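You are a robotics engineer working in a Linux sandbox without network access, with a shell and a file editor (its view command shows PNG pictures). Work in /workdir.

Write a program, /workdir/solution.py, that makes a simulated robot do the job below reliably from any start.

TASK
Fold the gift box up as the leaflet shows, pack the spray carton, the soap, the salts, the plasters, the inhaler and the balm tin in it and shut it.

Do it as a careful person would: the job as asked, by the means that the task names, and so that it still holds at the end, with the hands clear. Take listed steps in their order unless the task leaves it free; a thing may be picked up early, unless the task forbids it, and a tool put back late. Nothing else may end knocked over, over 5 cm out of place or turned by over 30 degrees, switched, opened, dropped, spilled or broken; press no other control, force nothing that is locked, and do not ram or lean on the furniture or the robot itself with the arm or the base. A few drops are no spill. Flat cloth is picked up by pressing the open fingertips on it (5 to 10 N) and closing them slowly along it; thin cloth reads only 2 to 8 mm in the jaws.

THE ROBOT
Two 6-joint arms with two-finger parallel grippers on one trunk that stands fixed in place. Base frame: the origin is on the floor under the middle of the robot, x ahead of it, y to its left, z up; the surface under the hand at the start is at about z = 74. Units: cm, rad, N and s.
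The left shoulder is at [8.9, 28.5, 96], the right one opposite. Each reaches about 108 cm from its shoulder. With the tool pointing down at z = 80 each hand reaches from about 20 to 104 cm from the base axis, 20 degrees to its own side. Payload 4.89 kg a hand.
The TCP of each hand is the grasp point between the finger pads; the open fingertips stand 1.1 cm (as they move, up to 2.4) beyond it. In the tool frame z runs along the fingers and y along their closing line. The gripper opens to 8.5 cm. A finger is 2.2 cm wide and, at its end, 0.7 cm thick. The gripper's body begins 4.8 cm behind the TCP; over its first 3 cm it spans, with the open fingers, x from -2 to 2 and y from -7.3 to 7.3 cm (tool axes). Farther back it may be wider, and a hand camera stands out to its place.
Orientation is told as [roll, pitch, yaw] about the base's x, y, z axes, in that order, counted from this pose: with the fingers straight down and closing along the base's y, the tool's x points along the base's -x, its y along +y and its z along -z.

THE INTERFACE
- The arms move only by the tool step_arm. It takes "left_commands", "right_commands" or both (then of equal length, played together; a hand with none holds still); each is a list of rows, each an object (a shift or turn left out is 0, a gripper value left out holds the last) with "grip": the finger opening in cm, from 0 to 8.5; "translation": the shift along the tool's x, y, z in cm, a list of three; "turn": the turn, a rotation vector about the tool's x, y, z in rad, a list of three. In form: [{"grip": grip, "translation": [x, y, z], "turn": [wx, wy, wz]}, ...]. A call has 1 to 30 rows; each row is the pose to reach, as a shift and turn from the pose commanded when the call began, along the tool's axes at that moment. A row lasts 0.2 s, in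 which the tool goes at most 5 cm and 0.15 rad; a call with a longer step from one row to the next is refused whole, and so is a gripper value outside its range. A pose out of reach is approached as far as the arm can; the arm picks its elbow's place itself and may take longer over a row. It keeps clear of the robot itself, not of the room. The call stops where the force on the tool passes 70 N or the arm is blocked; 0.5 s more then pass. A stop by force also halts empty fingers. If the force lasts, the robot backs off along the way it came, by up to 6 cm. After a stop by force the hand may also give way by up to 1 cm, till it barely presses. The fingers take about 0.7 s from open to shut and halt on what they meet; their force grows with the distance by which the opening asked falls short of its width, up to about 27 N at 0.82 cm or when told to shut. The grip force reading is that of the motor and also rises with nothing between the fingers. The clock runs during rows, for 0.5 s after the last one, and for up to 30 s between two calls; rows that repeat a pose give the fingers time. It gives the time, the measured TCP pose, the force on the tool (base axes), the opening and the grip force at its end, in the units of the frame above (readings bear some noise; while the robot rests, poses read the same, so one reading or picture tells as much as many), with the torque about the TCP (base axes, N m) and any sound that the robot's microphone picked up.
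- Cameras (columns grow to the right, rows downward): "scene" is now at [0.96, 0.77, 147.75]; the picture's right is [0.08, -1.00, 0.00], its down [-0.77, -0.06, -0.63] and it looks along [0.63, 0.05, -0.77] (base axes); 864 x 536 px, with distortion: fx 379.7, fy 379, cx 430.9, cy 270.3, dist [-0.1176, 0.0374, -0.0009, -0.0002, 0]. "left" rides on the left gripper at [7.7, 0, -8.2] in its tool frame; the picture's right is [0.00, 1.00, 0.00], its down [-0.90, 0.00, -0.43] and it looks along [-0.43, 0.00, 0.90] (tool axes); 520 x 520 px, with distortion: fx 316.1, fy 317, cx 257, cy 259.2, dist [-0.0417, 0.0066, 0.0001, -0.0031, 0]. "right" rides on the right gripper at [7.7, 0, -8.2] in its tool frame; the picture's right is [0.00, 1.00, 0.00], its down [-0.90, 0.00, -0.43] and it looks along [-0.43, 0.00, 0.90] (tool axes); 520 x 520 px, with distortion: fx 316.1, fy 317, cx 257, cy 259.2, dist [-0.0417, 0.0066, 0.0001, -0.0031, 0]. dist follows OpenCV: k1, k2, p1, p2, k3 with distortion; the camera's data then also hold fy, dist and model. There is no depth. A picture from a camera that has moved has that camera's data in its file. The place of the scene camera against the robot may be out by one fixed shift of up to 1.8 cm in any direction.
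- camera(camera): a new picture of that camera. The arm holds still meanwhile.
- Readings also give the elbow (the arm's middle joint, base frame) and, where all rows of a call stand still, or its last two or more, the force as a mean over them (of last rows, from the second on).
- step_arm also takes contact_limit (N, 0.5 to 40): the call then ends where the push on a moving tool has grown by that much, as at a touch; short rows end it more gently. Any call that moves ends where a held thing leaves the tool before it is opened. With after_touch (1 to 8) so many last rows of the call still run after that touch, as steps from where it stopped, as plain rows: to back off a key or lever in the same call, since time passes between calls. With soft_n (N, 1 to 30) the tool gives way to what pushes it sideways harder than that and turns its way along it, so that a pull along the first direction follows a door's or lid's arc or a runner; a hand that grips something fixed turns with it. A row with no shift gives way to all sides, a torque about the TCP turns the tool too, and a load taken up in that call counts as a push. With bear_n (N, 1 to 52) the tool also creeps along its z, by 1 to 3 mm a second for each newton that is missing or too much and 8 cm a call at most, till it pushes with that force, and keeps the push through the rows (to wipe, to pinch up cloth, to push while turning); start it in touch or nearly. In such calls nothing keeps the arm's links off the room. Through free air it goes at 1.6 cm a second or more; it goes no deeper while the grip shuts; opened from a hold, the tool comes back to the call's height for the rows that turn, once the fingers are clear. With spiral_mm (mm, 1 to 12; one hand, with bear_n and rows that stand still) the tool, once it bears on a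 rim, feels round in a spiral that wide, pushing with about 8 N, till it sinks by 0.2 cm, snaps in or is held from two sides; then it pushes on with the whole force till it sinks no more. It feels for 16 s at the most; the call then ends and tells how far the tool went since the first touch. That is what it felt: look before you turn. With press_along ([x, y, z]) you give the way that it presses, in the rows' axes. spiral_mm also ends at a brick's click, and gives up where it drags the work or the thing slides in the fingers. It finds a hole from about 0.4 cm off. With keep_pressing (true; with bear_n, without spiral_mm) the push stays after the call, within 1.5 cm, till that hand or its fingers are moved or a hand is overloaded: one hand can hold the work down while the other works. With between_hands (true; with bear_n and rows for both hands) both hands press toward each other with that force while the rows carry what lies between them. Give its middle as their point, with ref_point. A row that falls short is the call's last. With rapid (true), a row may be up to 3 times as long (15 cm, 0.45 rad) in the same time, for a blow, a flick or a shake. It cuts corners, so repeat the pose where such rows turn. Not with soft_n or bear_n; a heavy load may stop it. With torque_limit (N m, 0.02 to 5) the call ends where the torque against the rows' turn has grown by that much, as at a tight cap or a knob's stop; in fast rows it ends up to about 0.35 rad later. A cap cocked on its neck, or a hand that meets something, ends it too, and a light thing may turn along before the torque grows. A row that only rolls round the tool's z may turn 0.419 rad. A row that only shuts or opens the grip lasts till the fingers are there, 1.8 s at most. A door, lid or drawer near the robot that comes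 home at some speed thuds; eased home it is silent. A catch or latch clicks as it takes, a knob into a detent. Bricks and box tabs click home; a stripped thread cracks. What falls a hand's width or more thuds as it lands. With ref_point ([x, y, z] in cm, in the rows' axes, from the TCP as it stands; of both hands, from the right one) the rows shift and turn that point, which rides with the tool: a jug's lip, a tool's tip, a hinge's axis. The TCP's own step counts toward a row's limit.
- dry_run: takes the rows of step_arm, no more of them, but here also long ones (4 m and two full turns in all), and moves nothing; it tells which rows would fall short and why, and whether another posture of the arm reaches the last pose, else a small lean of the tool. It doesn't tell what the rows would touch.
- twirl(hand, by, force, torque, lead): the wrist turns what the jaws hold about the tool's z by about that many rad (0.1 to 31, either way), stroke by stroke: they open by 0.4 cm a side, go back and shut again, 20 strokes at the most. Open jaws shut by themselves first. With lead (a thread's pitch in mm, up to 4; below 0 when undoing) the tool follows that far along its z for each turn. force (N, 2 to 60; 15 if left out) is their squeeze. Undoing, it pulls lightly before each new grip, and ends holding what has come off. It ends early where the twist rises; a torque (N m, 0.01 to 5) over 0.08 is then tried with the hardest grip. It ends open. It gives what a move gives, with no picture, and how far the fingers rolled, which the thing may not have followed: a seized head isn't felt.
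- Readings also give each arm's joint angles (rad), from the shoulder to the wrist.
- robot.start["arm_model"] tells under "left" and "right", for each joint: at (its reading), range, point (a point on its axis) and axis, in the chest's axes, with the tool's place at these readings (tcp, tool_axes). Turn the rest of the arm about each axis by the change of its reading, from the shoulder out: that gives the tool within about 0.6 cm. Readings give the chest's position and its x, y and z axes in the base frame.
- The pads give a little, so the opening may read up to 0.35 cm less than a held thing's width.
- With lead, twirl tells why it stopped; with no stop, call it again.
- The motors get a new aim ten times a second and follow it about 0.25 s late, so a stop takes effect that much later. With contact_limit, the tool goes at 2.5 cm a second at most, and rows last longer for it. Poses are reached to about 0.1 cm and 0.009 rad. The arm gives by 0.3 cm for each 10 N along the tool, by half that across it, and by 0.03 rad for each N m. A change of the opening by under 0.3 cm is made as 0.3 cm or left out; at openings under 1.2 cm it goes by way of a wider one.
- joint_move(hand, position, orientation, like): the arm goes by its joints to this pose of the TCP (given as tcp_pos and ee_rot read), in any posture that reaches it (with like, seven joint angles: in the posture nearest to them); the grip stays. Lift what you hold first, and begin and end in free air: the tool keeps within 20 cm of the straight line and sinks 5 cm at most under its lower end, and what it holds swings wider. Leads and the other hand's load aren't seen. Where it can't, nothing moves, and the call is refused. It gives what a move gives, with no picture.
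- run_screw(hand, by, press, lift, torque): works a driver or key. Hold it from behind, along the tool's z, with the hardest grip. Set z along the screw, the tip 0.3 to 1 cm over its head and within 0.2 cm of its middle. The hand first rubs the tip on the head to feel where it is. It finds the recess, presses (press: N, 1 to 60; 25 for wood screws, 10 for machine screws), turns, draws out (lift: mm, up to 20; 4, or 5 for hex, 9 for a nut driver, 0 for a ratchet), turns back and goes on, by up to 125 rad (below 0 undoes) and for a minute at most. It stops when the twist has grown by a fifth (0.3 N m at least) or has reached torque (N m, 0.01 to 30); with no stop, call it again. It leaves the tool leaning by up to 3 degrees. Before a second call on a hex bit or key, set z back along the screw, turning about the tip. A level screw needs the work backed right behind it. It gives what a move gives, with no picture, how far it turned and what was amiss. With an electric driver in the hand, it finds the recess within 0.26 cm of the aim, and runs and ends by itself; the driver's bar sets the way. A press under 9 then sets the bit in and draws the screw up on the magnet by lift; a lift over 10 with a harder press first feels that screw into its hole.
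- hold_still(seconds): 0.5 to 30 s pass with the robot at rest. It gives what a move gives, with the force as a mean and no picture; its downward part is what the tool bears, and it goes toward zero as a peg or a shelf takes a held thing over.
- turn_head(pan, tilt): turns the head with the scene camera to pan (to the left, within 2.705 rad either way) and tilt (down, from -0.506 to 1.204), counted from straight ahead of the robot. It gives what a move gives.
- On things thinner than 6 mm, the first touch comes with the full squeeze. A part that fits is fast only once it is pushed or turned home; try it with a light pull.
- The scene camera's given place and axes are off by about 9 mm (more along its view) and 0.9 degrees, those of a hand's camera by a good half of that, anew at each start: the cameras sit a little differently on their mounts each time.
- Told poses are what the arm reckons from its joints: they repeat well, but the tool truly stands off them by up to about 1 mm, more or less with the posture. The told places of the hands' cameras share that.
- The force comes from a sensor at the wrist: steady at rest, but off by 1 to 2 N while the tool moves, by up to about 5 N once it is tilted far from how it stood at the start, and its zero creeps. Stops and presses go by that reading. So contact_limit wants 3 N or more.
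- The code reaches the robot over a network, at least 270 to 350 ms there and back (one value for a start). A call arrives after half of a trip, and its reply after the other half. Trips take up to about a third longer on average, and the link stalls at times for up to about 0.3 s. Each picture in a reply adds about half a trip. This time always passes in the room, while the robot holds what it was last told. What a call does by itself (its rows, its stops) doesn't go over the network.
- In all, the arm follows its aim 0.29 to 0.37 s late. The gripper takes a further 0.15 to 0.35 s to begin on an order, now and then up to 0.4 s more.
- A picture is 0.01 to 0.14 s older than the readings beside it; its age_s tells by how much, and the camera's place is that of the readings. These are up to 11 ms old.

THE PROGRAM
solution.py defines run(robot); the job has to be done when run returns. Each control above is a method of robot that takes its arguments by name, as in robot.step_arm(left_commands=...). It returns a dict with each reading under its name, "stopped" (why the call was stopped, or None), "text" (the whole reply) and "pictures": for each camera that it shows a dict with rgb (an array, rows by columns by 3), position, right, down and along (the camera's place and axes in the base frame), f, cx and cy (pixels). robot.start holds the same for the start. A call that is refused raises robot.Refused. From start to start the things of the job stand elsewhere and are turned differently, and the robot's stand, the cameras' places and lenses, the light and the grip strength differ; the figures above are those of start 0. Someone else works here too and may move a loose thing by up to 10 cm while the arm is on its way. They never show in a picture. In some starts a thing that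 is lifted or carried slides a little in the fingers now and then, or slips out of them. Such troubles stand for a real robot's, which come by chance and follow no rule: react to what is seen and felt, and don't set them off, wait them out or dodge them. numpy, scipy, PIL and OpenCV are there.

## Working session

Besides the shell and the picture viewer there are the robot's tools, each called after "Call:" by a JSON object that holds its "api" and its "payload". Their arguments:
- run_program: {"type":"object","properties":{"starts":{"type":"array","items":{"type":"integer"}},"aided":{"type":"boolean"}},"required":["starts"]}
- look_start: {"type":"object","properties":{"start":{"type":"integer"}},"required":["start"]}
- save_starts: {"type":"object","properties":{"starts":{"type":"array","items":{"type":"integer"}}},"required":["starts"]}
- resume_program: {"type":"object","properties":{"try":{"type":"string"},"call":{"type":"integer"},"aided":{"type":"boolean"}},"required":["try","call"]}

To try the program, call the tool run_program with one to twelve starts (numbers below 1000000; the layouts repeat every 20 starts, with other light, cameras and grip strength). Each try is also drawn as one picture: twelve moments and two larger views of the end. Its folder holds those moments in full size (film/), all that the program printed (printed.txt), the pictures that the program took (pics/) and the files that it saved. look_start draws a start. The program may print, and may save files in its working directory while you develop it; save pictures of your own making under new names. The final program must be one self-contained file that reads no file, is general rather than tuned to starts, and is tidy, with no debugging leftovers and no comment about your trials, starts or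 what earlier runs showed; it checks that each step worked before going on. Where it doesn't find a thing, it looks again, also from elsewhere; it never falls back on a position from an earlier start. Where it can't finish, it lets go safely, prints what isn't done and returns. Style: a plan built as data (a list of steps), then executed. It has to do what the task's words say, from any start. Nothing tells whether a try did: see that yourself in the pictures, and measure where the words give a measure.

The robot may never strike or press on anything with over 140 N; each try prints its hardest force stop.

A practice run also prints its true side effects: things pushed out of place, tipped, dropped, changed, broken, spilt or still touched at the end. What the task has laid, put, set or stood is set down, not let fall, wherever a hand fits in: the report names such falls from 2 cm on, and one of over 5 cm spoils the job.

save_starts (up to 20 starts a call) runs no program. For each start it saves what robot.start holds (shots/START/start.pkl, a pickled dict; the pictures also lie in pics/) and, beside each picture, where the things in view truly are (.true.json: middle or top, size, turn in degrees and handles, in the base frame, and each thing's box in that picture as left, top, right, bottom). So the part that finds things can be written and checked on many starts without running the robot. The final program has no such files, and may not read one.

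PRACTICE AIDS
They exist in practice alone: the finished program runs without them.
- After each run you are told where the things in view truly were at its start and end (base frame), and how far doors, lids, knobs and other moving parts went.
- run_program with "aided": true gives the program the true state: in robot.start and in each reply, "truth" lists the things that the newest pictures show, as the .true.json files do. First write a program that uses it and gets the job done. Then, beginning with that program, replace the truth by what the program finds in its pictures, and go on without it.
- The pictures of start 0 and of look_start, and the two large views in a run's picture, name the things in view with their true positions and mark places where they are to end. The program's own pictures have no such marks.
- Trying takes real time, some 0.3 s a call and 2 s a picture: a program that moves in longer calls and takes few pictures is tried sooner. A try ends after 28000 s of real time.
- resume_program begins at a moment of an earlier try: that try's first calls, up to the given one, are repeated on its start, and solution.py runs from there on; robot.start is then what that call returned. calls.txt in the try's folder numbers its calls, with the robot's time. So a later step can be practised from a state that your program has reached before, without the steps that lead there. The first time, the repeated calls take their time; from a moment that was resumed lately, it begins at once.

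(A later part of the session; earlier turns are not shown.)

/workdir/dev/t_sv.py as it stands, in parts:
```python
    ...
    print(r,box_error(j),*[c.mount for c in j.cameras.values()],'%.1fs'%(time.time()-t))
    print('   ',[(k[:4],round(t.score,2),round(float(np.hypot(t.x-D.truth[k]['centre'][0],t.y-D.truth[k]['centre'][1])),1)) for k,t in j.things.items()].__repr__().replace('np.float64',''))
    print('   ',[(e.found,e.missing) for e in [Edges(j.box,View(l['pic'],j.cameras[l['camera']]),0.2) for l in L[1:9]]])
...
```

```bash
cd /workdir/dev; sed 's/np.float64//g' ../runs/085_start33/log.txt | cut -c1-420
```

```text
14 fold the back wall up: call 181 t 469
   pic 186 ok 172 24 err -0.05 0.01 -0.1 
   pic 190 ok 76 3 err -0.08 0.20 0.2 
   pic 216 ok 122 0 err -0.08 0.01 -0.2  T1/42 | bw=42
   lift back -0/0@30,44.2 0/0@36,20.0 -0/-2@7,16.3(0 1 90) 6/-1@7,15.7(0 1 90) 11/-2@8,15.6(1 1 90) 15/-1@18,15.5(12 1 90) 13/0@29,15.4(23 1 90) 14/-0@39,15.3(34 1 90) 15/-0@50,15.1(45 1 90) 14/0@61,15.0(56 1 90) 14/0@72,14.8(67 1 90) 14/0@83,14.6(78 1 90) 14/1@92,14.5(88 1 90) -0/-0@46,18.7 -0/0@61,22.8
15 fold the far wing in: call 216 t 535
   pic 221 ok 134 24 no truth T1/42
   pic 225 ok 64 1 err -0.03 0.06 -0.1  T1/42
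   dry every row is in reach
   lift 0.31 6/0@4.06,0.09 15/0@4.02,0.20(3) 15/0@4.01,0.21(3) 18/1@4.01,0.21(3) 18/1@3.97,0.53(8) 18/2@3.83,1.29(19) 12/3@3.46,2.14(33) 10/4@3.00,2.74(44)
   pic 254 ok 62 1 err -0.05 -0.04 0.2  T1/42 | fw=101
16 fold the near wing in: call 254 t 608
   pic 256 ok 88 1 err 0.01 -0.03 0.8  T1/42
   dry every row is in reach
   lift 0.33 1/1@3.89,0.08 10/2@3.84,0.05(0) 16/3@3.81,0.04(0) 18/3@3.78,0.02(0) 16/0@3.66,0.19(4) 18/1@3.52,0.80(12) 19/3@3.29,1.52(23) 16/6@2.88,2.31(36) 12/7@2.45,2.85(46)
   pic 287 ok 121 1 err 0.01 0.05 0.2  T1/42 | nw=100
17 fold the flap in: call 287 t 664
   pic 289 ok 68 0 err -0.08 0.09 -0.2  T1/42
   dry every row is in reach
   lift 0.32 4/0@3.96,0.03 13/4@3.93,0.03(0) 19/4@3.94,0.05(0) 17/1@3.87,0.29(5) 20/0@3.76,0.95(14) 17/5@3.42,1.92(29) 12/6@2.88,2.72(43)
   pic 316 ok 75 0 err -0.05 0.01 -0.1  T1/42 | flap=54
18 stand the box on its base: call 316 t 714
   pic 321 ok 78 10 err -0.01 0.03 -0.2  T1/42
   pic 329 ok 167 36 err 0.01 -0.07 0.2 wt 87/81 | bw=40
```

```bash
cd /workdir/dev && cp -r src src_bak13 && wc -l src/*.py && cat src/h_fold.py src/k_plan.py
```

```text
    97 src/a_head.py
   379 src/b_view.py
   164 src/c_things.py
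    88 src/d_site.py
   126 src/e_arms.py
   235 src/f_job.py
   407 src/g_carry.py
   452 src/h_fold.py
    73 src/k_plan.py
   192 src/z_dev.py
  2213 total
# ---------------------------------------------------------------- folding

FINGER, PAD = 1.1, 0.65
ROLLED = {'front wall': 90, 'wall top': 82, 'inner wall': 97, 'near side': 89, 'far side': 89,
          'near front ear': 90, 'far front ear': 90}
SPRUNG = {'front wall': 52, 'wall top': 55, 'inner wall': 63}
OPEN_BOX = {**ROLLED, 'near back ear': 88, 'far back ear': 88, 'near wing': 93, 'far wing': 93, 'flap': 52,
            'back wall': 38}


@dataclass(frozen=True)
class Edge:
    """A free edge of the blank, and the point of the crease about which it is bent up."""
    name: str
    hinge: tuple
    depth: float
    preload: float
    corner: int = 1

    @property
    def outward(self):
        return PANELS[self.name].outward

    @property
    def x(self):
        return self.outward if self.outward[1] else vec(-1, 0, 0)

    def tip(self, reach, z):
        """Where the fingertips are when their side is reach out from the crease."""
        return vec(*self.hinge, z) + self.outward * (reach + FINGER)

    def pose(self, box, reach, z):
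        return box.tool(self.tip(reach, z), x=self.x)

    def on_corner(self, box, reach, z, roll=0.0, swivel=6.0):
        """The pose for one corner of the fingertips. Roll lowers the other corner; a negative swivel lets it lead."""
        side = (vec(-1, 0, 0) if self.outward[1] else vec(0, 1, 0)) * self.corner
        side, up = side * cos(roll) - UP * sin(roll), UP * cos(roll) + side * sin(roll)
        side, out = side * cos(swivel) + self.outward * sin(swivel), self.outward * cos(swivel) - side * sin(swivel)
        corner = vec(*self.hinge, z) + self.outward * (reach + max(0.0, -2 * PAD * sin(swivel)))
        return box.tool(corner + FINGER * out + PAD * side, -up, out * (self.x @ self.outward))

    def room(self, box, margin):
        """The points that the hand needs free to lift this edge."""
        return hand_points(self.pose(box, self.depth + 0.6, 0.05), 0, margin)


EDGES = {edge.name: edge for edge in (
    Edge('near side', (-9.65, 0), 4.78, 17), Edge('far side', (9.65, 0), 4.78, 17),
    Edge('near wing', (-9.2, 19), 3.94, 18), Edge('far wing', (9.2, 19), 3.94, 18),
    Edge('front wall', (0, -7.15), 10.0, 11), Edge('flap', (0, 25.25), 3.95, 18))}


def clear_of_shoulders(box, shift):
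    """Whether the arms can fold the shifted blank without meeting the robot's body."""
    wrists = box.point([(-15, 19, 0), (-15.5, 0, 0), (-13, -12, 0), (0, 31, 0), (0, 36, 0), (0, -25, 0)]) + shift
    return np.hypot(wrists[:, 0] - 8.9, abs(wrists[:, 1]) - 40).min() > 24.8


def roomy_place(job):
    """The least shift of the blank with which the leaflet, the bottles and the robot leave room at its edges."""
    fixtures = Relief(job.site)
    shifts = [vec(x, y, 0) for x in np.arange(-6, 6.1, 0.5) for y in np.arange(-4.5, 4.6, 1.5)]
    shifts = [shift for shift in shifts if clear_of_shoulders(job.box, shift)]
    for margin in (1.0, 0.6, 0.2):
        points = np.vstack([edge.room(job.box, margin) for edge in EDGES.values()])
        options = [shift for shift in shifts if fixtures.rise(points + shift) < 0]
        if options:
            return min(options, key=np.linalg.norm)
    raise Trouble('there is no room round the blank')


def make_room(job):
    """Move things away from the blank's edges and from under the lid; slide the blank clear of what has to stay."""
    arms, shift = job.arms, roomy_place(job)
    slide = np.linalg.norm(shift) > 0
    shift = shift + unit(shift) * 0.3 if slide else shift
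    needed = [edge.room(job.box, 1.2) + shift for edge in EDGES.values()]
    needed += [job.box.surface() + shift * share for share in (0, 0.5, 1, 1.2)]
    clear_away(job, np.vstack(needed))
    opened = replace(job.box, x=job.box.x + shift[0], y=job.box.y + shift[1], angles=OPEN_BOX)
    for name in list(job.things):
        if room_round(job, name, box=opened) < min(0.8, room_round(job, name)):
            move_aside(job, name)
    if slide:
        spots = {job.front_hand: -7, job.lid_hand: 21}
        job.park(job.lid_hand)
        for hand, v in spots.items():
            job.inspect(hand, (2, v, 14))
        down = {hand: job.box.tool((0, v, CARD - 0.3)) for hand, v in spots.items()}
        arms.play({hand: [shifted(pose, UP * 1.5)] for hand, pose in down.items()})
        arms.play({hand: [pose, pose, shifted(pose, shift), shifted(pose, shift)] for hand, pose in down.items()}, 0.4)
        arms.play({hand: [shifted(pose, shift + UP * 12)] for hand, pose in down.items()})
        job.box = replace(opened, angles={})
        for hand, v in spots.items():
            job.inspect(hand, (2, v, 14))
        if np.linalg.norm(roomy_place(job)) > 0.6:
            raise Trouble('the blank has not slid far enough')


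def get_ready(job, hand, holding, tip, x=TO_ROBOT, edge=None):
    """One hand holds the box down; the other, which is to work, looks at it from above tip."""
    for _ in range(3):
        job.hold(other_hand(hand), holding)
        view = job.inspect(hand, (tip[0], tip[1], 12), x)
        if edge:
            job.note_things(view)
            clear_away(job, edge.room(job.box, 0.5))
        if job.is_holding(other_hand(hand), holding) and job.arms.tip(hand)[2] > job.box.table + 11:
            return
    raise Trouble('the box does not stay in place')


def bear_on_edge(job, hand, edge):
    """Feel the card's top, then push on its edge; gives the corner's reach and height, and the force in free air."""
    arms, box, depth = job.arms, job.box, edge.depth
    arms.go(hand, edge.on_corner(box, depth - 0.8, 9), edge.on_corner(box, depth - 0.8, 1.8))
    arms.go(hand, edge.on_corner(box, depth - 0.8, -0.3), step=0.2, touch=5)
    level = np.clip(box.local(arms.tip(hand))[2] - CARD + 0.02, -0.05, 0.3)
    arms.go(hand, edge.on_corner(box, depth - 0.8, 1.5), edge.on_corner(box, depth + 0.7, 1.5),
            *[edge.on_corner(box, depth + 0.7, level + 0.6)] * 2)
    unloaded, reach = arms.force(hand), depth - 0.15
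    arms.go(hand, edge.on_corner(box, depth + 0.55, level), step=0.15)
    while reach > depth - 1.5:
        arms.go(hand, *[edge.on_corner(box, reach, level)] * 2, step=0.12)
        missing = edge.preload - (arms.force(hand) - unloaded) @ box.way(*edge.outward)
        if missing < 2:
            return reach, level, unloaded
        reach -= min(missing * 0.035, 0.35)
    raise Trouble(f'the finger does not find the edge of the {edge.name}')


def lift_edge(job, hand, edge):
    """Start a crease: one corner of the fingertips grips the edge by pushing it toward the crease, and rises.

    Once the edge is off the table, the other corner steps in lower down, where it cannot slide off.
    """
    arms, box, depth, outward = job.arms, job.box, edge.depth, job.box.way(*edge.outward)
    if not arms.reaches(hand, edge.on_corner(box, depth + 2, 0, roll=15)):
        edge = replace(edge, corner=-1)
    reach, level, unloaded = bear_on_edge(job, hand, edge)
    angle, lifted = 36 / depth, 0.0

    def on_arc(a, roll=13, swivel=-4):
        return edge.on_corner(box, reach * cos(a) + 0.1 * sin(a), level + reach * sin(a), roll, swivel)

    arms.go(hand, *[on_arc(angle * (0.2 + 0.8 * share), 13 * share, 6) for share in np.linspace(0, 1, 11)],
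            *[on_arc(angle, 13, swivel) for swivel in (4, 2, 0, -2, -4)], step=0.12)
    while True:
        push = (arms.force(hand) - unloaded) @ (outward * cos(angle) + UP * sin(angle))
        before, lifted = lifted, math.degrees(math.asin(np.clip(box.local(arms.tip(hand))[2] / depth, 0, 1)))
        if push < 2 or lifted > 41 or angle > 65 or 25 < lifted < before + 1.5:
            break
        wanted = edge.preload * np.interp(depth * sin(lifted), (0.6, 1.6), (1, 0.55))
        reach -= np.clip((wanted - push) * 0.04, -0.3, 0.3)
        rise = min(44 - lifted, 13, 80 / depth)
        arms.go(hand, *map(on_arc, np.linspace(angle, angle + rise, 5)[1:]))
        angle += rise
    arms.go(hand, shifted(arms.aim[hand], outward * 1.5), edge.pose(box, depth + 0.6, reach * sin(angle) + 0.3))
    if push < 2 and lifted < 34:
        raise Trouble(f'the finger has slipped off the {edge.name}')


def bend(job, name, holding, overbend, dwell, least):
    """Bend a flat panel well past its place, so that it springs back to least degrees or more."""
    arms, hand, edge = job.arms, job.lid_hand, EDGES[name]
    depth, lever = edge.depth, edge.depth * 0.75
    get_ready(job, hand, holding, edge.tip(depth, 0), edge.x, edge)
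    box = job.box
    job.expect({name: overbend * 0.56})
    if box.angles.get(name, 0) < 14:
        lift_edge(job, hand, edge)
    else:
        arms.go(hand, edge.pose(box, depth + 0.6, 9))

    def on_face(a):
        return edge.pose(box, lever * cos(a) + 0.15 * sin(a), 0.15 + lever * sin(a) - 0.15 * cos(a))

    on_edge = [edge.pose(box, depth * cos(a) + 0.15 * sin(a) - 0.2, max(0.25, depth * sin(a) - depth + lever))
               for a in range(15, 91, 10)]
    arms.go(hand, edge.pose(box, depth + 0.6, 0.25))
    arms.go(hand, *on_edge, *map(on_face, np.linspace(95, overbend, 6)), step=1.2)
    arms.wait(dwell)
    arms.go(hand, *map(on_face, np.linspace(overbend, overbend * 0.5 - 3, 6)[1:]))
    job.rise(hand)
    job.box = job.box.folded({ear: -9 for ear, panel in PANELS.items() if panel.parent == name})
    if job.measure(hand, edge.tip(0, 12), edge.x)[name] < least:
        raise Trouble(f'the {name} has sprung back too far')


def swing_ear(job, name):
    """Swing an ear of a standing side inward, well past its place.

    Halfway the finger slides toward the crease. That draws the side outward, which lifts the ear over the slot.
    """
    arms = job.arms
    su, sv = (1 if 'far' in name else -1), (1 if 'back' in name else -1)
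    hand, holding = (job.lid_hand, ON_BASE_FRONT) if sv > 0 else (job.front_hand, ON_BASE_BACK)

    def tip(a):
        along, behind = vec(-su * sin(a), sv * cos(a), 0), vec(su * cos(a), sv * sin(a), 0)
        lever, gap = np.interp(a, (50, 105, 151), (4.5, 2.8, 3.9)), 0.15 + FINGER * abs(cos(a)) + 1.2 * abs(sin(a))
        return vec(su * 9.8, sv * 6.84, 1.6) + along * lever + behind * gap

    get_ready(job, hand, holding, tip(-35))
    box = job.box
    job.expect({name: 87})
    arms.go(hand, box.tool(tip(-35) + UP * 7), box.tool(tip(-35)))
    if arms.go(hand, *[box.tool(tip(a)) for a in np.linspace(-35, 151, 18)[1:]], touch=12):
        raise Trouble(f'the {name} catches on something')
    arms.wait(12)
    arms.go(hand, *[box.tool(tip(a)) for a in (136, 121, 106, 85, 75)], box.tool(tip(75) + UP * 10))
    if job.measure(hand, (su * 7.5 + 4, sv * 11, 12))[name] < 65:
        raise Trouble(f'the {name} has sprung back too far')


def square_side(job, name):
    """Push a side upright again, so that its ear fits behind the front wall."""
    arms, hand, su = job.arms, job.front_hand, (1 if 'far' in name else -1)
    get_ready(job, hand, ON_BASE_BACK, (su * 13, -4))
    way = [job.box.tool((su * u, -4, z)) for u, z in ((13, 8.5), (13, 3.6), (10.7, 3.6), (10.7, 3.6), (12.5, 3.6))]
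    job.expect({name: 86})
    arms.go(hand, *way, step=1.5)
    job.rise(hand)
    if job.measure(hand, (su * 11, -4, 12))[name] < 80:
        raise Trouble(f'the {name} leans outward')


def raise_front(job):
    """Raise the front wall by the inner wall's edge; past upright, that starts the crease along its top."""
    arms, hand, edge = job.arms, job.front_hand, EDGES['front wall']
    get_ready(job, hand, ON_BASE_BACK, edge.tip(edge.depth, 0), edge.x, edge)
    box = job.box

    def at(out, z):
        return box.tool((0, -7.15 - out - FINGER, z), x=TO_FRONT)

    def on_edge(a):
        radius = np.interp(a, (7, 25), (9.7, 9.4))
        return at(radius * cos(a), radius * sin(a) - 0.95)

    job.expect({'front wall': 51})
    if box.angles.get('front wall', 0) < 10:
        lift_edge(job, hand, edge)
    arms.go(hand, at(10.6, 3), at(10.6, 0.2))
    for first, last in ((7, 30), (30, 50), (50, 75), (75, 103)):
        arms.go(hand, *map(on_edge, np.linspace(first, last, 6)))
    arms.wait(8)
    arms.go(hand, *map(on_edge, (90, 80, 70, 60, 50)), at(8, 8), at(9, 13))
    job.box = job.box.folded({'wall top': 9, 'inner wall': 2})
    if job.measure(hand, (2, -9, 15))['front wall'] < 35:
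        raise Trouble('the front wall has not stayed up')


def astride(box, inward, z, opening):
    """The pose with one finger outside the front wall, and the other one inward of its crease."""
    return box.tool((0, -7.15 + inward - opening / 2, z), opening=opening)


def squeeze_wall(job, z):
    """Squeeze the inner wall against the front wall, easing its tabs over the base; tells whether it closes."""
    arms, hand = job.arms, job.front_hand
    arms.go(hand, astride(job.box, 2.3, z, 3), step=0.2)
    arms.grip(hand, 1.9)
    arms.grip(hand, 0)
    try:
        for _ in range(6):
            arms.wait(1.5)
            if arms.opening(hand) < 1.1:
                break
            if arms.force(hand)[2] > -8:
                arms.shift(hand, UP * 0.2)
        if arms.opening(hand) >= 1.1:
            return False
        for _ in range(2):
            arms.grip(hand, 1.4)
            arms.shift(hand, -UP * 0.2)
            arms.grip(hand, 0)
            arms.wait(1)
        return True
    finally:
        arms.grip(hand, 3.0)


def roll_inner_wall(job):
    """With one finger outside the front wall and one inside, roll the inner wall over and squeeze it home."""
    arms, hand = job.arms, job.front_hand
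    get_ready(job, hand, ON_BASE_BACK, (2, -9))
    box = job.box

    def on_front_wall(a):
        return astride(box, -10 * cos(a) - 0.15 * sin(a) - 1.3, 10 * sin(a) - 1.2, 4.5)

    def on_inner_wall(a):
        along, behind = vec(sin(a), cos(a)), vec(-cos(a), sin(a))
        finger = np.array([(-0.35, 0), (0.35, 0), (0.95, 0.55)])
        contact = vec(-0.35, 4.98) + 4.1 * along + 0.15 * behind
        return astride(box, *(contact - behind * min(finger @ behind)), 4.5)

    if box.angles['wall top'] + box.angles['inner wall'] < 50:
        arms.go(hand, astride(box, -9, 12, 4.5), astride(box, -9, 7, 4.5), grip=4.5)
        arms.go(hand, *map(on_front_wall, range(54, 91, 9)))
        arms.go(hand, *map(on_inner_wall, np.linspace(0, 100, 13)[1:]))
    else:
        arms.go(hand, astride(box, 3, 12, 7), astride(box, 3, 3.3, 7), grip=7)
        arms.go(hand, astride(box, 6.6, 3.6, 7), step=0.8)
        arms.go(hand, astride(box, 4.2, 4.3, 4.5), step=0.3, grip=4.5)
    job.expect(SPRUNG)
    arms.go(hand, astride(box, 3.4, 4.3, 4.5))
    arms.grip(hand, 3.0)
    arms.go(hand, astride(box, 2.8, 4.3, 3), astride(box, 2.8, 1.7, 3), step=0.4)
    arms.clicks = 0
    if not any(squeeze_wall(job, z) for z in (1.7, 1.2, 0.7, 0.7)):
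        raise Trouble('the inner wall does not close against the front wall')
    job.rise(hand)
    job.box, job.unsure = box.folded(ROLLED), ()


def click_tabs(job):
    """Press the wall's top until the two tabs are heard to click into the base."""
    arms, hand = job.arms, job.front_hand
    get_ready(job, hand, ON_BASE_BACK, (2, -9))
    box = job.box
    for u in (0, 5, -5):
        arms.go(hand, box.tool((u, -6.8, 8)), box.tool((u, -6.8, 5.8)))
        arms.go(hand, box.tool((u, -6.8, 4.6)), step=0.3)
        arms.wait(1)
        job.rise(hand)
        if arms.clicks >= 2:
            return
    job.expect(SPRUNG)
    roll_inner_wall(job)
    raise Trouble('the tabs have not clicked')


def at_front(box, v, z, lean=30):
    """The pose that puts the corner of the front hand's fingertips at v and z, the hand leaning outward."""
    return box.tool(vec(0, v, z) - FINGER * vec(0, cos(lean), sin(lean)), (0, sin(lean), -cos(lean)), TO_FRONT)


def fold_back_wall(job):
    """With the back wall held down, swing the tray upright by pushing on its front wall toward the crease.

    The card springs half back, which leaves the box tipped on its lid, where the wings and the flap can be creased.
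    """
    arms, hand = job.arms, job.front_hand
    get_ready(job, hand, ON_BACK_WALL, (2, -9), TO_FRONT)
    box = job.box
    angle = goal = box.angles.get('back wall', 0)

    def on_wall(a, reach):
        return at_front(box, 7.15 - reach * cos(a) + 2.4 * sin(a), 0.15 + reach * sin(a) + 2.4 * cos(a), 30 - a / 3)

    job.box = replace(box, tipped=True)
    job.expect({'back wall': 38})
    arms.go(hand, shifted(on_wall(angle, 16), UP * 7), *[on_wall(angle, 15.2)] * 3)
    unloaded, reach = arms.force(hand), 14.4
    while angle < 87:
        if reach < 12.5:
            raise Trouble('the finger does not bear on the front wall')
        arms.go(hand, *[on_wall(a, reach) for a in np.linspace(angle, goal, 5)], step=0.15 if goal == angle else 1.0)
        push = (arms.force(hand) - unloaded) @ box.way(0, -cos(goal), sin(goal))
        reach -= np.clip((15 - push) * 0.035, -0.3, 0.3)
        angle, goal = goal, min(goal + 11, 87) if push > 8 else goal
    arms.wait(5)
    arms.go(hand, *[on_wall(a, reach + 0.15) for a in np.linspace(87, 41, 11)], on_wall(41, 18))
    if job.measure(hand, (2, -4, 20), TO_FRONT)['back wall'] < 30:
        raise Trouble('the back wall has sprung back too far')


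def stand_box(job):
    """Lift the lid by its flap, so that the box comes down on its base again."""
    arms, hand = job.arms, job.lid_hand
    job.park(job.front_hand)
    job.inspect(hand, (2, 27, 13))
    box, last = job.box, job.box.angles['back wall']

    def at(a, back=0.0):
        along = vec(0, cos(a + 70), sin(a + 70))
        crease = vec(0, 7.15 + 18.1 * cos(a), 0.15 + 18.1 * sin(a))
        return box.tool(crease + along * (1.6 + back), -along)

    if box.tipped:
        job.box = replace(box, tipped=False)
        arms.go(hand, at(0, 9), at(0), grip=5.2)
        arms.grip(hand, 0)
        try:
            arms.go(hand, *map(at, np.linspace(0, last + 2, 13)[1:]))
        finally:
            arms.grip(hand, 4)
        arms.go(hand, at(last, 7))
    job.expect({'back wall': last})
    job.park(hand)
    job.measure(job.front_hand, (2, 2, 24))
    if job.box.tipped:
        raise Trouble('the box does not stand on its base')


# ---------------------------------------------------------------- shutting

def on_lid(box, wall, lid):
    """The pose in which the lid hand's fingertips bear on the lid's outside, for these two creases' angles."""
    z, x = vec(0, -sin(30), -cos(30)), vec(0, cos(30), -sin(30))
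    slope, lever = wall + lid, np.interp(lid, (0, 60), (12, 10))
    along, behind = vec(0, cos(slope), sin(slope)), vec(0, sin(slope), -cos(slope))
    crease = vec(0, 7.15 + 4.8 * cos(wall), 0.15 + 4.8 * sin(wall)) + 0.15 * behind
    if slope < 60:
        return box.tool(crease + 13.3 * along + (13.3 - lever) * z + vec(0, -0.15, 0) + FINGER * x, z, x)
    return box.tool(crease + lever * along + FINGER * (x if slope < 150 else behind * abs(x @ behind)), z, x)


def shut(job):
    """One hand lowers the lid; the other keeps the box from sliding and tucks the flap in."""
    arms, front, back = job.arms, job.front_hand, job.lid_hand
    job.hold(front, ON_RIM)
    box, first = job.box, min(job.box.angles['back wall'] - 4, 50)
    job.travel(back, shifted(on_lid(box, first, 0), box.way(0, 3, 0)))
    job.expect({'back wall': 74, 'lid': 58})
    arms.go(back, *[on_lid(box, wall, 0) for wall in np.linspace(first, 92, 18)])
    arms.go(back, *[on_lid(box, 90, lid) for lid in np.linspace(0, 52, 11)[1:]])
    job.holds.clear()
    arms.go(front, at_front(box, -6.4, 6.2), at_front(box, -8.6, 6.0), step=1.5)
    arms.settle(front)
    arms.go(front, at_front(box, -8.2, 3.0), at_front(box, -7.3, 3.0), step=1.5)
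    arms.go(back, *[on_lid(box, 90, lid) for lid in (56, 60, 64, 67)])
    arms.go(front, at_front(box, -9.5, 3.0), at_front(box, -10, 7.8, 5), at_front(box, -8.7, 7.8, 5))
    arms.go(front, *[at_front(box, -5.15 + 3.95 * cos(a), 9.71 + 3.95 * sin(a), np.interp(a, (215, 260), (5, 12)))
                     for a in np.linspace(210, 260, 10)])
    lids = np.linspace(67, 80, 7)[1:]
    arms.play({back: [on_lid(box, 90, lid) for lid in lids],
               front: [at_front(box, np.interp(lid, (67, 80), (-5.85, -6.1)), 5.75, 12) for lid in lids]})
    if arms.force(back)[2] > 15:
        raise Trouble('the lid does not go down')
    arms.go(front, at_front(box, -8, 6.2, 12), at_front(box, -9, 6), at_front(box, -8.2, 3.0), at_front(box, -7.4, 3.0))
    for lid in (86, 91, 95):
        arms.go(back, on_lid(box, 90, lid))
        if arms.force(back)[2] > 20:
            break
    arms.wait(2)
    if box.local(arms.tip(back))[2] > 5.9:
        raise Trouble('the lid does not go down all the way')
    job.rise(back, 14)
    arms.shift(front, box.way(0, -2, 0))
    job.rise(front)
    job.expect({'back wall': 88, 'lid': 94, 'flap': 86})
    job.park(back)
    angles = job.measure(front, (2, -10, 16))
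    if angles['back wall'] + angles['lid'] < 170:
        raise Trouble('the lid has sprung open')
    job.park(front)


# ---------------------------------------------------------------- the plan

@dataclass(frozen=True)
class Step:
    title: str
    action: object
    arguments: tuple = ()
    tries: int = 5


PLAN = [
    Step('find the blank', survey),
    Step('find the things', find_things),
    Step('make room round the blank', make_room),
    Step('fold the near side up', bend, ('near side', ON_BASE_FRONT, 153, 15, 75)),
    Step('fold the far side up', bend, ('far side', ON_BASE_FRONT, 153, 15, 75)),
    Step('fold the far back ear in', swing_ear, ('far back ear',)),
    Step('fold the near back ear in', swing_ear, ('near back ear',)),
    Step('fold the near front ear in', swing_ear, ('near front ear',)),
    Step('fold the far front ear in', swing_ear, ('far front ear',)),
    Step('square the far side', square_side, ('far side',)),
    Step('square the near side', square_side, ('near side',)),
    Step('raise the front wall', raise_front),
    Step('roll the inner wall over', roll_inner_wall),
    Step('click the tabs home', click_tabs),
    Step('fold the back wall up', fold_back_wall),
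    Step('fold the far wing in', bend, ('far wing', ON_LID, 174, 4, 88)),
    Step('fold the near wing in', bend, ('near wing', ON_LID, 174, 4, 88)),
    Step('fold the flap in', bend, ('flap', ON_LID, 103, 0.5, 42)),
    Step('stand the box on its base', stand_box),
    Step('pack the spray carton', pack, ('spray carton',), tries=8),
    Step('pack the soap', pack, ('soap',), tries=8),
    Step('pack the salts', pack, ('salts',), tries=8),
    Step('pack the plasters', pack, ('plasters',), tries=8),
    Step('pack the inhaler', pack, ('inhaler',), tries=8),
    Step('pack the balm tin', pack, ('balm tin',), tries=8),
    Step('shut the lid', shut),
]


def recover(job):
    """Set down what is carried, and lift both hands clear."""
    try:
        if job.load:
            let_go(job)
    except Trouble as trouble:
        print(trouble)
    for hand in HANDS if job.box else ():
        try:
            job.holds.pop(hand, None)
            job.rise(hand)
            job.arms.settle(hand)
        except Trouble as trouble:
            print(trouble)


def attempt(job, step):
    for _ in range(step.tries):
        try:
            step.action(job, *step.arguments)
            return True
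        except Trouble as trouble:
            print(f'{step.title}: {trouble}')
            recover(job)
    return False


def run(robot):
    job = Job(robot)
    for index, step in enumerate(PLAN):
        if not attempt(job, step):
            print('Not done:', '; '.join(step.title for step in PLAN[index:]))
            return
```

```bash
cd /workdir/dev && cat src/a_head.py src/e_arms.py src/f_job.py; cat mk sm
```

```text
"""Fold the gift box up from its flat blank, pack the six things in it and shut it.

Box frame: u runs along the long creases, away from the robot; v runs from the front wall
toward the lid; z is the height over the table. Lengths are in cm, angles in degrees.
"""
import math
import re
from dataclasses import astuple, dataclass, replace

import cv2
import numpy as np
from scipy.spatial.transform import Rotation

UP = np.array([0.0, 0.0, 1.0])
HANDS = ('left', 'right')
SIDES = {'left': 1, 'right': -1}
NOMINAL_TABLE = 74.0


class Trouble(Exception):
    """A step did not work."""


class Slipped(Trouble):
    """The carried thing has left the fingers."""


def other_hand(hand):
    return HANDS[1 - HANDS.index(hand)]


def vec(*values):
    return np.array(values, float)


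def unit(v):
    return np.asarray(v, float) / np.linalg.norm(v)


def sin(degrees):
    return math.sin(math.radians(degrees))


def cos(degrees):
    return math.cos(math.radians(degrees))


def turn(axis, degrees):
    """Rotation matrix about a unit axis."""
    return cv2.Rodrigues(np.asarray(axis, float) * math.radians(degrees))[0]


def wrap(degrees, period=360.0):
    return (degrees + period / 2) % period - period / 2


def frame(z, x):
    """Tool axes with the fingers along z and the camera on the side of x."""
    z = unit(z)
    x = unit(x - z * np.dot(x, z))
    return np.column_stack([x, np.cross(z, x), z])


def upright(yaw):
    """Tool axes with the fingers straight down; at yaw 0 the camera is toward the robot."""
    return frame(-UP, vec(-cos(yaw), -sin(yaw), 0))


def yaw_of(axes):
    return math.degrees(math.atan2(-axes[1, 0], -axes[0, 0]))


def shifted(pose, shift):
    return pose[0] + shift, pose[1]


def tip_reach(opening):
    """How far the fingertips stand beyond the TCP."""
    return float(np.interp(opening, [0, 2, 4, 6, 8.5], [2.4, 2.35, 2.15, 1.8, 1.1]))


def pose_at(tip, axes, opening=0.0):
    """The TCP pose that puts the point between the fingertips at tip."""
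    return tip - axes[:, 2] * tip_reach(opening), axes


def robust_fit(residuals, start, prior, sigma, rounds=4):
    """Gauss-Newton with Cauchy weights and a Gaussian prior."""
    x = np.array(start, float)
    for _ in range(rounds):
        r = residuals(x)
        jacobian = np.column_stack([(residuals(x + step) - r) * 1e3 for step in np.diag(sigma) * 1e-3])
        weighted = jacobian.T / (1 + r * r)
        x -= sigma * np.linalg.solve(weighted @ jacobian + np.eye(len(x)), weighted @ r + (x - prior) / sigma)
    return x


# ---------------------------------------------------------------- the arms

def spaced(start, poses, step):
    """The way from start through the poses, cut into steps that fit in one row each."""
    way = []
    for (a, a_axes), (b, b_axes) in zip([start] + poses, poses):
        twist = Rotation.from_matrix(a_axes.T @ b_axes).as_rotvec()
        count = math.ceil(max(np.linalg.norm(b - a) / step, np.linalg.norm(twist) / 0.1, 1e-6))
        way += [(a + (b - a) * share, a_axes @ Rotation.from_rotvec(twist * share).as_matrix())
                for share in np.arange(1, count + 1) / count]
    return way


def within_reach(hand, pose):
    """A pose with the fingers down, drawn in toward the arm's base if the arm is too short for it."""
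    place, axes = pose
    outward = place - vec(6, SIDES[hand] * 42, place[2])
    reach = np.interp(place[2], (72, 85, 100, 115), (92.3, 91.2, 87.3, 80))
    return place - outward * max(0.0, 1 - reach / np.linalg.norm(outward)), axes


class Arms:
    """Leads the hands through poses, each a place of the TCP and the tool's axes in the base frame."""

    def __init__(self, robot):
        self.robot, self.reading = robot, dict(robot.start)
        self.aim = {hand: self.pose(hand) for hand in HANDS}
        self.carrying = False
        self.clicks = 0

    def call(self, control, **arguments):
        try:
            reply = getattr(self.robot, control)(**arguments)
        except self.robot.Refused as refusal:
            raise Trouble(f'refused: {refusal}') from refusal
        self.reading.update(reply)
        self.clicks += sum(line.count('click') for line in reply['text'].splitlines() if line.startswith('heard'))
        return reply

    def pose(self, hand):
        turned = Rotation.from_euler('xyz', self.reading[hand + '_ee_rot']).as_matrix()
        return vec(*self.reading[hand + '_tcp_pos']), turned @ upright(0)

    def force(self, hand):
        return vec(*self.reading[hand + '_force'])

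    def opening(self, hand):
        return self.reading[hand + '_grip_width']

    def tip(self, hand):
        place, axes = self.pose(hand)
        return place + axes[:, 2] * tip_reach(self.opening(hand))

    def rows(self, hand, poses, grip):
        place, axes = self.aim[hand]
        return [{'translation': ((to - place) @ axes).tolist(),
                 'turn': Rotation.from_matrix(axes.T @ to_axes).as_rotvec().tolist(),
                 **({} if grip is None else {'grip': float(grip)})} for to, to_axes in poses]

    def reaches(self, hand, pose):
        reply = self.call('dry_run', **{hand + '_commands': self.rows(hand, [pose], None)})
        return 'would fall short' not in reply['text']

    def play(self, ways, step=4.0, grip=None, touch=None):
        """Lead the hands along their ways together. With touch (N), tells whether they stopped at one."""
        options = {'contact_limit': touch} if touch else {}
        for _ in range(20):
            ways = {hand: spaced(self.aim[hand], list(way), step) for hand, way in ways.items()}
            count = max(map(len, ways.values()))
            ways = {hand: way + way[-1:] * (count - len(way)) for hand, way in ways.items()}
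            commands = {hand + '_commands': self.rows(hand, way[:30], grip) for hand, way in ways.items()}
            reply = self.call('step_arm', **commands, **options)
            stop = reply['stopped']
            for hand, way in ways.items():
                fell_short = stop or f'{hand} hand out of reach' in reply['text']
                self.aim[hand] = self.pose(hand) if fell_short else way[:30][-1]
            if 'would meet the other arm' in reply['text']:
                raise Trouble("the arms are in each other's way")
            if not stop:
                done = 30
            elif 'held thing' in stop:
                if self.carrying:
                    raise Slipped('it has slipped out of the fingers')
                done = int(re.search(r'row (\d+)', stop).group(1)) - 1
            elif touch:
                return True
            else:
                raise Trouble(stop)
            if done >= count:
                return False
            ways = {hand: way[done:] for hand, way in ways.items()}
        raise Trouble('the hand does not get on')

    def go(self, hand, *poses, **options):
        return self.play({hand: poses}, **options)

    def shift(self, hand, *shifts, **options):
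        return self.go(hand, *[shifted(self.aim[hand], shift) for shift in shifts], **options)

    def grip(self, hand, opening):
        self.call('step_arm', **{hand + '_commands': [{'grip': float(opening)}]})
        return self.opening(hand)

    def wait(self, seconds):
        self.call('hold_still', seconds=seconds)

    def settle(self, hand):
        """In free air, take the measured pose as the one that later moves count from."""
        self.wait(0.5)
        self.aim[hand] = self.pose(hand)

    def slide(self, hand, shift, force):
        """Shift the fingertips while they press on what they touch, as far as nothing is in the way."""
        start = self.aim[hand]
        rows = self.rows(hand, [start] * 4 + spaced(start, [shifted(start, shift)], 0.25), None)
        self.call('step_arm', **{hand + '_commands': rows}, bear_n=force, contact_limit=force + 10)
        self.aim[hand] = self.pose(hand)

    def press(self, hand, force):
        """Press down, and keep pressing until the hand is next moved."""
        down = (-UP @ self.aim[hand][1]).tolist()
        self.call('step_arm', **{hand + '_commands': [{}] * 5}, bear_n=force, keep_pressing=True, press_along=down)
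        self.aim[hand] = self.pose(hand)
        return self.force(hand)[2]


# ---------------------------------------------------------------- looking and getting about

HEADROOM = 2.5
TO_ROBOT, TO_FRONT, TO_BACK = (-1, 0, 0), (0, -1, 0), (0, 1, 0)


@dataclass(frozen=True)
class Hold:
    """How a hand holds the box down: where its fingertips are, the camera's side, its force and its lean."""
    tip: tuple
    x: tuple = TO_ROBOT
    force: float = 42
    lean: float = 30


ON_BASE_FRONT, ON_BASE_BACK, ON_LID = Hold((0, -3.5, 0.4)), Hold((0, 3.5, 0.4)), Hold((0, 16.5, 0.4))
ON_BACK_WALL = Hold((0, 8.9, 1.0), TO_BACK, lean=40)
ON_RIM = Hold((0, -7.1, 5.15), TO_FRONT, force=15)


class Job:
    """The arms, and all that is known about the table, the box and the things."""

    def __init__(self, robot):
        self.arms = Arms(robot)
        self.cameras = {'scene': Camera(1.5, 1.2), 'left': Camera(0.6, 0.6), 'right': Camera(0.6, 0.6)}
        self.box = self.site = self.load = None
        self.things = {}
        self.seen, self.packed = set(), set()
        self.holds = {}
        self.unsure = ()

    @property
    def lid_hand(self):
        return 'left' if self.box.lid_side > 0 else 'right'

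    @property
    def front_hand(self):
        return other_hand(self.lid_hand)

    def loose_things(self):
        return [thing for name, thing in self.things.items() if name not in self.packed]

    def relief(self, without=(), box=None):
        return Relief(self.site, [thing for name, thing in self.things.items() if name not in without], box or self.box)

    def look(self, camera):
        view = View(self.arms.call('camera', camera=camera)['pictures'][camera], self.cameras[camera])
        if camera in HANDS and camera not in self.holds:
            self.arms.aim[camera] = self.arms.pose(camera)
        if self.site:
            self.site.add(view, shows_arms=camera not in HANDS)
            view.fixtures = self.site.fixtures_in(view)
        return view

    def route(self, hand, goal, opening, relief, load=(), via=()):
        """A way to the goal that keeps the hand, and the load's points (tool axes), over the relief."""
        start = self.arms.aim[hand]
        stops = np.array([start[0], *(vec(*point[:2], start[0][2]) for point in via), goal[0]])
        first, last = yaw_of(start[1]), yaw_of(goal[1])
        if abs(last - first) > 150 and not via:
            stops = np.linspace(*stops, 3)
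        yaws = np.linspace(first, last, len(stops))
        way = [start] + spaced(start, [*zip(stops[1:-1], map(upright, yaws[1:-1])), goal], 3.0)
        rises = []
        for place, axes in way:
            points = np.vstack([hand_points((place, axes), opening, 1.8), np.reshape(load, (-1, 3)) @ axes.T + place])
            rises.append(max(0.0, relief.rise(points) + HEADROOM))
        apart = np.maximum(abs(np.subtract.outer(range(len(way)), range(len(way)))) - 1, 0)
        rises = np.max(np.array(rises) - 2.5 * apart, 1)
        return [within_reach(hand, shifted(pose, UP * rise)) for pose, rise in zip(way, rises)]

    def travel(self, hand, goal, opening=0.0, within=1.0):
        """Take an empty hand over everything in the way, and down to the goal."""
        self.let_up(hand)
        way = self.route(hand, goal, max(opening, self.arms.opening(hand)), self.relief())
        self.arms.go(hand, *way, goal, goal, grip=opening)
        if np.linalg.norm(self.arms.pose(hand)[0] - goal[0]) > within:
            self.arms.settle(hand)
            raise Trouble(f'the {hand} hand does not reach its goal')

    def hover(self, hand, pose, opening=0.0):
        """Take an empty hand about to a pose, or as far above it as it needs to be clear."""
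        rise = max(0.0, self.relief().rise(hand_points(pose, opening, 1.8)) + HEADROOM)
        self.travel(hand, within_reach(hand, shifted(pose, UP * rise)), opening, within=10)

    def rise(self, hand, height=12.0):
        self.arms.shift(hand, UP * max(0.0, self.box.table + height - self.arms.tip(hand)[2]))

    def let_up(self, hand):
        if self.holds.pop(hand, None) is not None:
            self.rise(hand)
            self.arms.settle(hand)

    def park(self, hand):
        """Out of the other hand's way."""
        goal = pose_at(vec(self.box.x - 6, self.box.y + SIDES[hand] * 34, self.box.table + 22), upright(0))
        if np.linalg.norm(self.arms.aim[hand][0] - goal[0]) > 8:
            self.hover(hand, goal)

    def hand_for(self, point):
        """The hand on a point's side of the box; the other one gets out of its way."""
        hand = 'left' if point[1] > self.box.y else 'right'
        self.park(other_hand(hand))
        return hand

    def follow_box(self, view):
        """Update the box, which may have rocked or had its lid pushed, from a view; tells whether that fits."""
        box = locate_box(self.box, view, self.unsure)
        if not box and 'back wall' in self.box.angles:
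            box = locate_box(self.box, view, ('back wall',))
        self.box = box or self.box
        return box is not None

    def refind_box(self):
        """Search the head's picture for a box that has been moved farther than a hand's view can follow."""
        view = self.look('scene')
        guesses = [replace(self.box, yaw=self.box.yaw + yaw) for yaw in range(-40, 41, 4)]
        box, edges = track_box(search_box(guesses, view, 14), view, (2.0, 1.2, 0.8, 0.5))
        moved = math.hypot(box.x - self.box.x, box.y - self.box.y) > 2 or abs(box.yaw - self.box.yaw) > 4
        if moved and edges.agrees() and edges.score() > Edges(self.box, view, 0.5).score() + 10:
            self.box = box

    def inspect(self, hand, tip, x=TO_ROBOT):
        """Look at the box with the fingertips at tip, or else from close by, and update it."""
        for offset in ((0, 0, 0), (2, 2, 4), (3, -3, 8)):
            self.hover(hand, self.box.tool(np.add(tip, offset), x=x))
            view = self.look(hand)
            if self.follow_box(view):
                return view
            self.refind_box()
        raise Trouble('the box is not where or as it should be')

    def expect(self, angles):
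        """These creases are about to be folded; until they are measured, they may stand anyhow."""
        self.box, self.unsure = self.box.folded(angles), tuple(angles)

    def measure(self, hand, tip, x=TO_ROBOT):
        """Look how far the creases are folded."""
        self.inspect(hand, tip, x)
        self.unsure = ()
        return self.box.angles

    def is_holding(self, hand, hold):
        return hand in self.holds and np.linalg.norm(self.holds[hand] - self.box.point(hold.tip)) < 1.5

    def hold(self, hand, hold):
        """Press the box to the table, leaning away from the other hand."""
        if self.is_holding(hand, hold):
            return
        self.park(other_hand(hand))
        self.inspect(hand, (2, min(hold.tip[1], 9), 16))
        lean = -hold.lean if hand == self.lid_hand else hold.lean
        goal = self.box.tool(hold.tip, (0, sin(lean), -cos(lean)), hold.x)
        self.travel(hand, shifted(goal, UP * 0.9))
        self.holds[hand] = self.box.point(hold.tip)
        if self.arms.press(hand, hold.force) < hold.force / 2 or abs(self.arms.pose(hand)[0][2] - goal[0][2]) > 0.9:
            raise Trouble('the holding hand does not bear on the box')

    def note_things(self, view):
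        """Update the loose things that a hand's view shows well, one for each place; gives them by name."""
        matches = [thing for name in KINDS if name not in self.packed
                   for thing in spot_thing(view, name, self.box.table, sizes=resting_sizes(name))[:1]]
        seen = {thing.name: thing for thing in matches if thing.score > 0.8
                and not any(other.score > thing.score and other.distance(thing) < 2 for other in matches)}
        for thing in seen.values():
            self.site.explain(thing)
        self.things.update(seen)
        self.seen.update(seen)
        return seen


def find_blank(job):
    """The blank's rough place from the head's camera, which turns to look for it if need be."""
    guesses = [Box(60, 0, yaw, side, NOMINAL_TABLE, {}) for yaw in range(-60, 61, 4) for side in (1, -1)]
    for pan in (None, 0.0, 0.35, -0.35):
        if pan is not None:
            job.arms.call('turn_head', pan=pan, tilt=0.9)
        view = job.look('scene')
        box, edges = track_box(search_box(guesses, view, 28), view, (2.5, 1.5, 0.8, 0.4), cameras=[view.camera])
        if edges.found > 80 and edges.support() > 0.8:
            return box, edges
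    raise Trouble('the blank is not to be seen')


def view_blank(job):
    """Both hands look at the flat blank from several sides; gives the edges matched in each view."""
    arms, matches = job.arms, []
    spots = {job.front_hand: -7, job.lid_hand: 21}
    for u, height, yaw in ((0, 29, 0), (1, 13, 70), (-3, 13, -60), (3, 20, 0)):
        goals = {hand: pose_at(job.box.point((u, v, height)), upright(job.box.yaw + yaw)) for hand, v in spots.items()}
        arms.play({hand: [goal] * 3 for hand, goal in goals.items()}, grip=0)
        for hand in HANDS:
            view = job.look(hand)
            box, edges = track_box(search_box([job.box], view, 6), view, (1.8, 1.0, 0.5, 0.25), cameras=[view.camera])
            matches.append(edges)
            if edges.found > 40 and edges.support() > 0.8:
                job.box = box
    return matches


def survey(job):
    """Find the blank, learn from it how the cameras really sit, and map the table round it."""
    arms, job.site = job.arms, None
    job.box, overview = find_blank(job)
    matches = view_blank(job)
    views = [edges.view for edges in matches]
    hand = job.front_hand
    arms.go(hand, job.box.tool((0, -3, 3.5)))
    if not arms.go(hand, job.box.tool((0, -3, -3)), step=0.25, touch=4):
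        raise Trouble('the fingers do not find the table')
    job.box = replace(job.box, table=arms.tip(hand)[2] - CARD)
    job.rise(hand, 20)
    cameras = [job.cameras[hand] for hand in HANDS]
    for reach in (0.3, 0.2, 0.2):
        job.box = fit_box(job.box, matches, {}, cameras=cameras)
        matches = [Edges(job.box, view, reach) for view in views]
    if min(edges.support() for edges in matches) < 0.55:
        raise Trouble('the views of the blank do not agree')
    head, placed = job.cameras['scene'], job.box.placements()
    head.mount = robust_fit(lambda mount: overview.errors(placed, mount), head.mount, np.zeros(6), head.slack, 12)
    if Edges(job.box, overview.view, 0.4).support() < 0.75 or max(abs(head.mount / head.slack)) > 4:
        raise Trouble('the blank has moved meanwhile')
    job.site = Site(job.box, overview.view)
    for view in views + [overview.view]:
        job.site.add(view)
    for view in (overview.view, job.look('scene')):
        for name in KINDS:
            for thing in spot_thing(view, name, job.box.table)[:1]:
                if thing.score > max(0.6, job.things[name].score if name in job.things else 0):
                    job.things[name] = thing
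    for view in views:
        job.note_things(view)


#!/usr/bin/env python3
# mk real | mk dev [stop=N] [from=RUN:STEP]
import sys,glob,base64,zlib,pickle,py_compile
src=''.join(open(f).read() for f in sorted(glob.glob('/workdir/dev/src/[a-y]_*.py')))
if sys.argv[1]=='dev':
    o=dict(a.split('=') for a in sys.argv[2:]); c=''
    if 'stop' in o: c+='STOP_AFTER = %s\n'%o['stop']
    if 'drop' in o: c+='DROPS = %s\n'%o['drop']
    if 'failshut' in o: c+='FAIL_SHUT = %s\n'%o['failshut']
    if 'lift' in o: c+='TRUE_LIFT = True\n'
    if 'from' in o:
        r,k=o['from'].split(':'); d=glob.glob('/workdir/runs/%s*'%r)[0]; z=open(d+'/state%02d.z'%(99 if 'at' in o else int(k)),'rb').read()
        c+='RESUME = (%d, %r)\n'%(int(k),base64.b64encode(z).decode()); print(d.split('/')[-1],'call',pickle.loads(zlib.decompress(z))['calls'])
    src+=open('/workdir/dev/src/z_dev.py').read().replace('#@CONFIG\n',c)
open('/workdir/solution.py','w').write(src); py_compile.compile('/workdir/solution.py',doraise=True)
#!/usr/bin/env python3
# sm n : short summary of the last n runs (problems only)
import sys,glob,re
for d in sorted(glob.glob('/workdir/runs/*'),key=lambda d:(d.split('/')[-1].split('_')[0],int(d.split('start')[-1])))[-int(sys.argv[1]):]:
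    print('==',d.split('/')[-1]); step=''; ang=[]; 
    try: L=open(d+'/log.txt').read().replace('np.float64','').splitlines()
    except Exception: continue
    prev=''
    for l in L:
        m=re.match(r'(\d+) .*call (\d+)',l)
        if m: step='%s@%s'%m.groups(); continue
        m=re.match(r'\s+pic \d+ (\w+) (\d+) (\d+) err (\S+) (\S+) (\S+)(.*)',l)
        if m:
            if '|' in l: ang+=[x.strip().split('=')[1] for x in l.split('|')[1:]]
            big=[x for x in re.findall(r'(\w+) (-?\d+)/(-?\d+)',m[7]) if abs(int(x[1])-int(x[2]))>(13 if x[0] in('flap','wt','iw') else 7)]
            if m[1]!='ok' or max(abs(float(m[4])),abs(float(m[5])))>0.38 or abs(float(m[6]))>1.2 or big: print(' ',step,l.strip()[:150])
        elif 'lift' in l and '!!' not in l: prev=l
        elif l.startswith('   lidforce'): ang.append(l.split()[-1])
        elif l.startswith('   squeeze'): ang.append('sq%d'%(len(l.split())-2))
        elif l.startswith(('   seat','   placed')):
            x=[float(v) for v in re.findall(r'-?\d+\.\d*',l)]
            if l.startswith('   placed'): bad='False' in l or x[0]<0.3 or x[1]>0.15 or max(map(abs,x[2:]),default=0)>0.42
            else: bad=max(map(abs,x))>0.38
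            if bad or len(sys.argv)>2: print(' ',step,l.strip())
        elif 'held thing' in l and step.startswith('12') or 'click, click' in l and step.startswith(('12','13')): pass
        elif 'table ' in l and '!!' not in l: print(' ',l.strip()[:33])
        elif 'in box' in l:
            if len(sys.argv)>2: print(' ',l.strip())
        else:
            print(' ',step,l.strip()[:170], prev.strip() if 'sprung' in l or 'slipped off' in l or 'find the edge' in l else '')
    print('  angles',*ang,'| last',step)
    p=open(d+'/printed.txt').read()
    if 'Traceback' in p: print(p[-700:])
```

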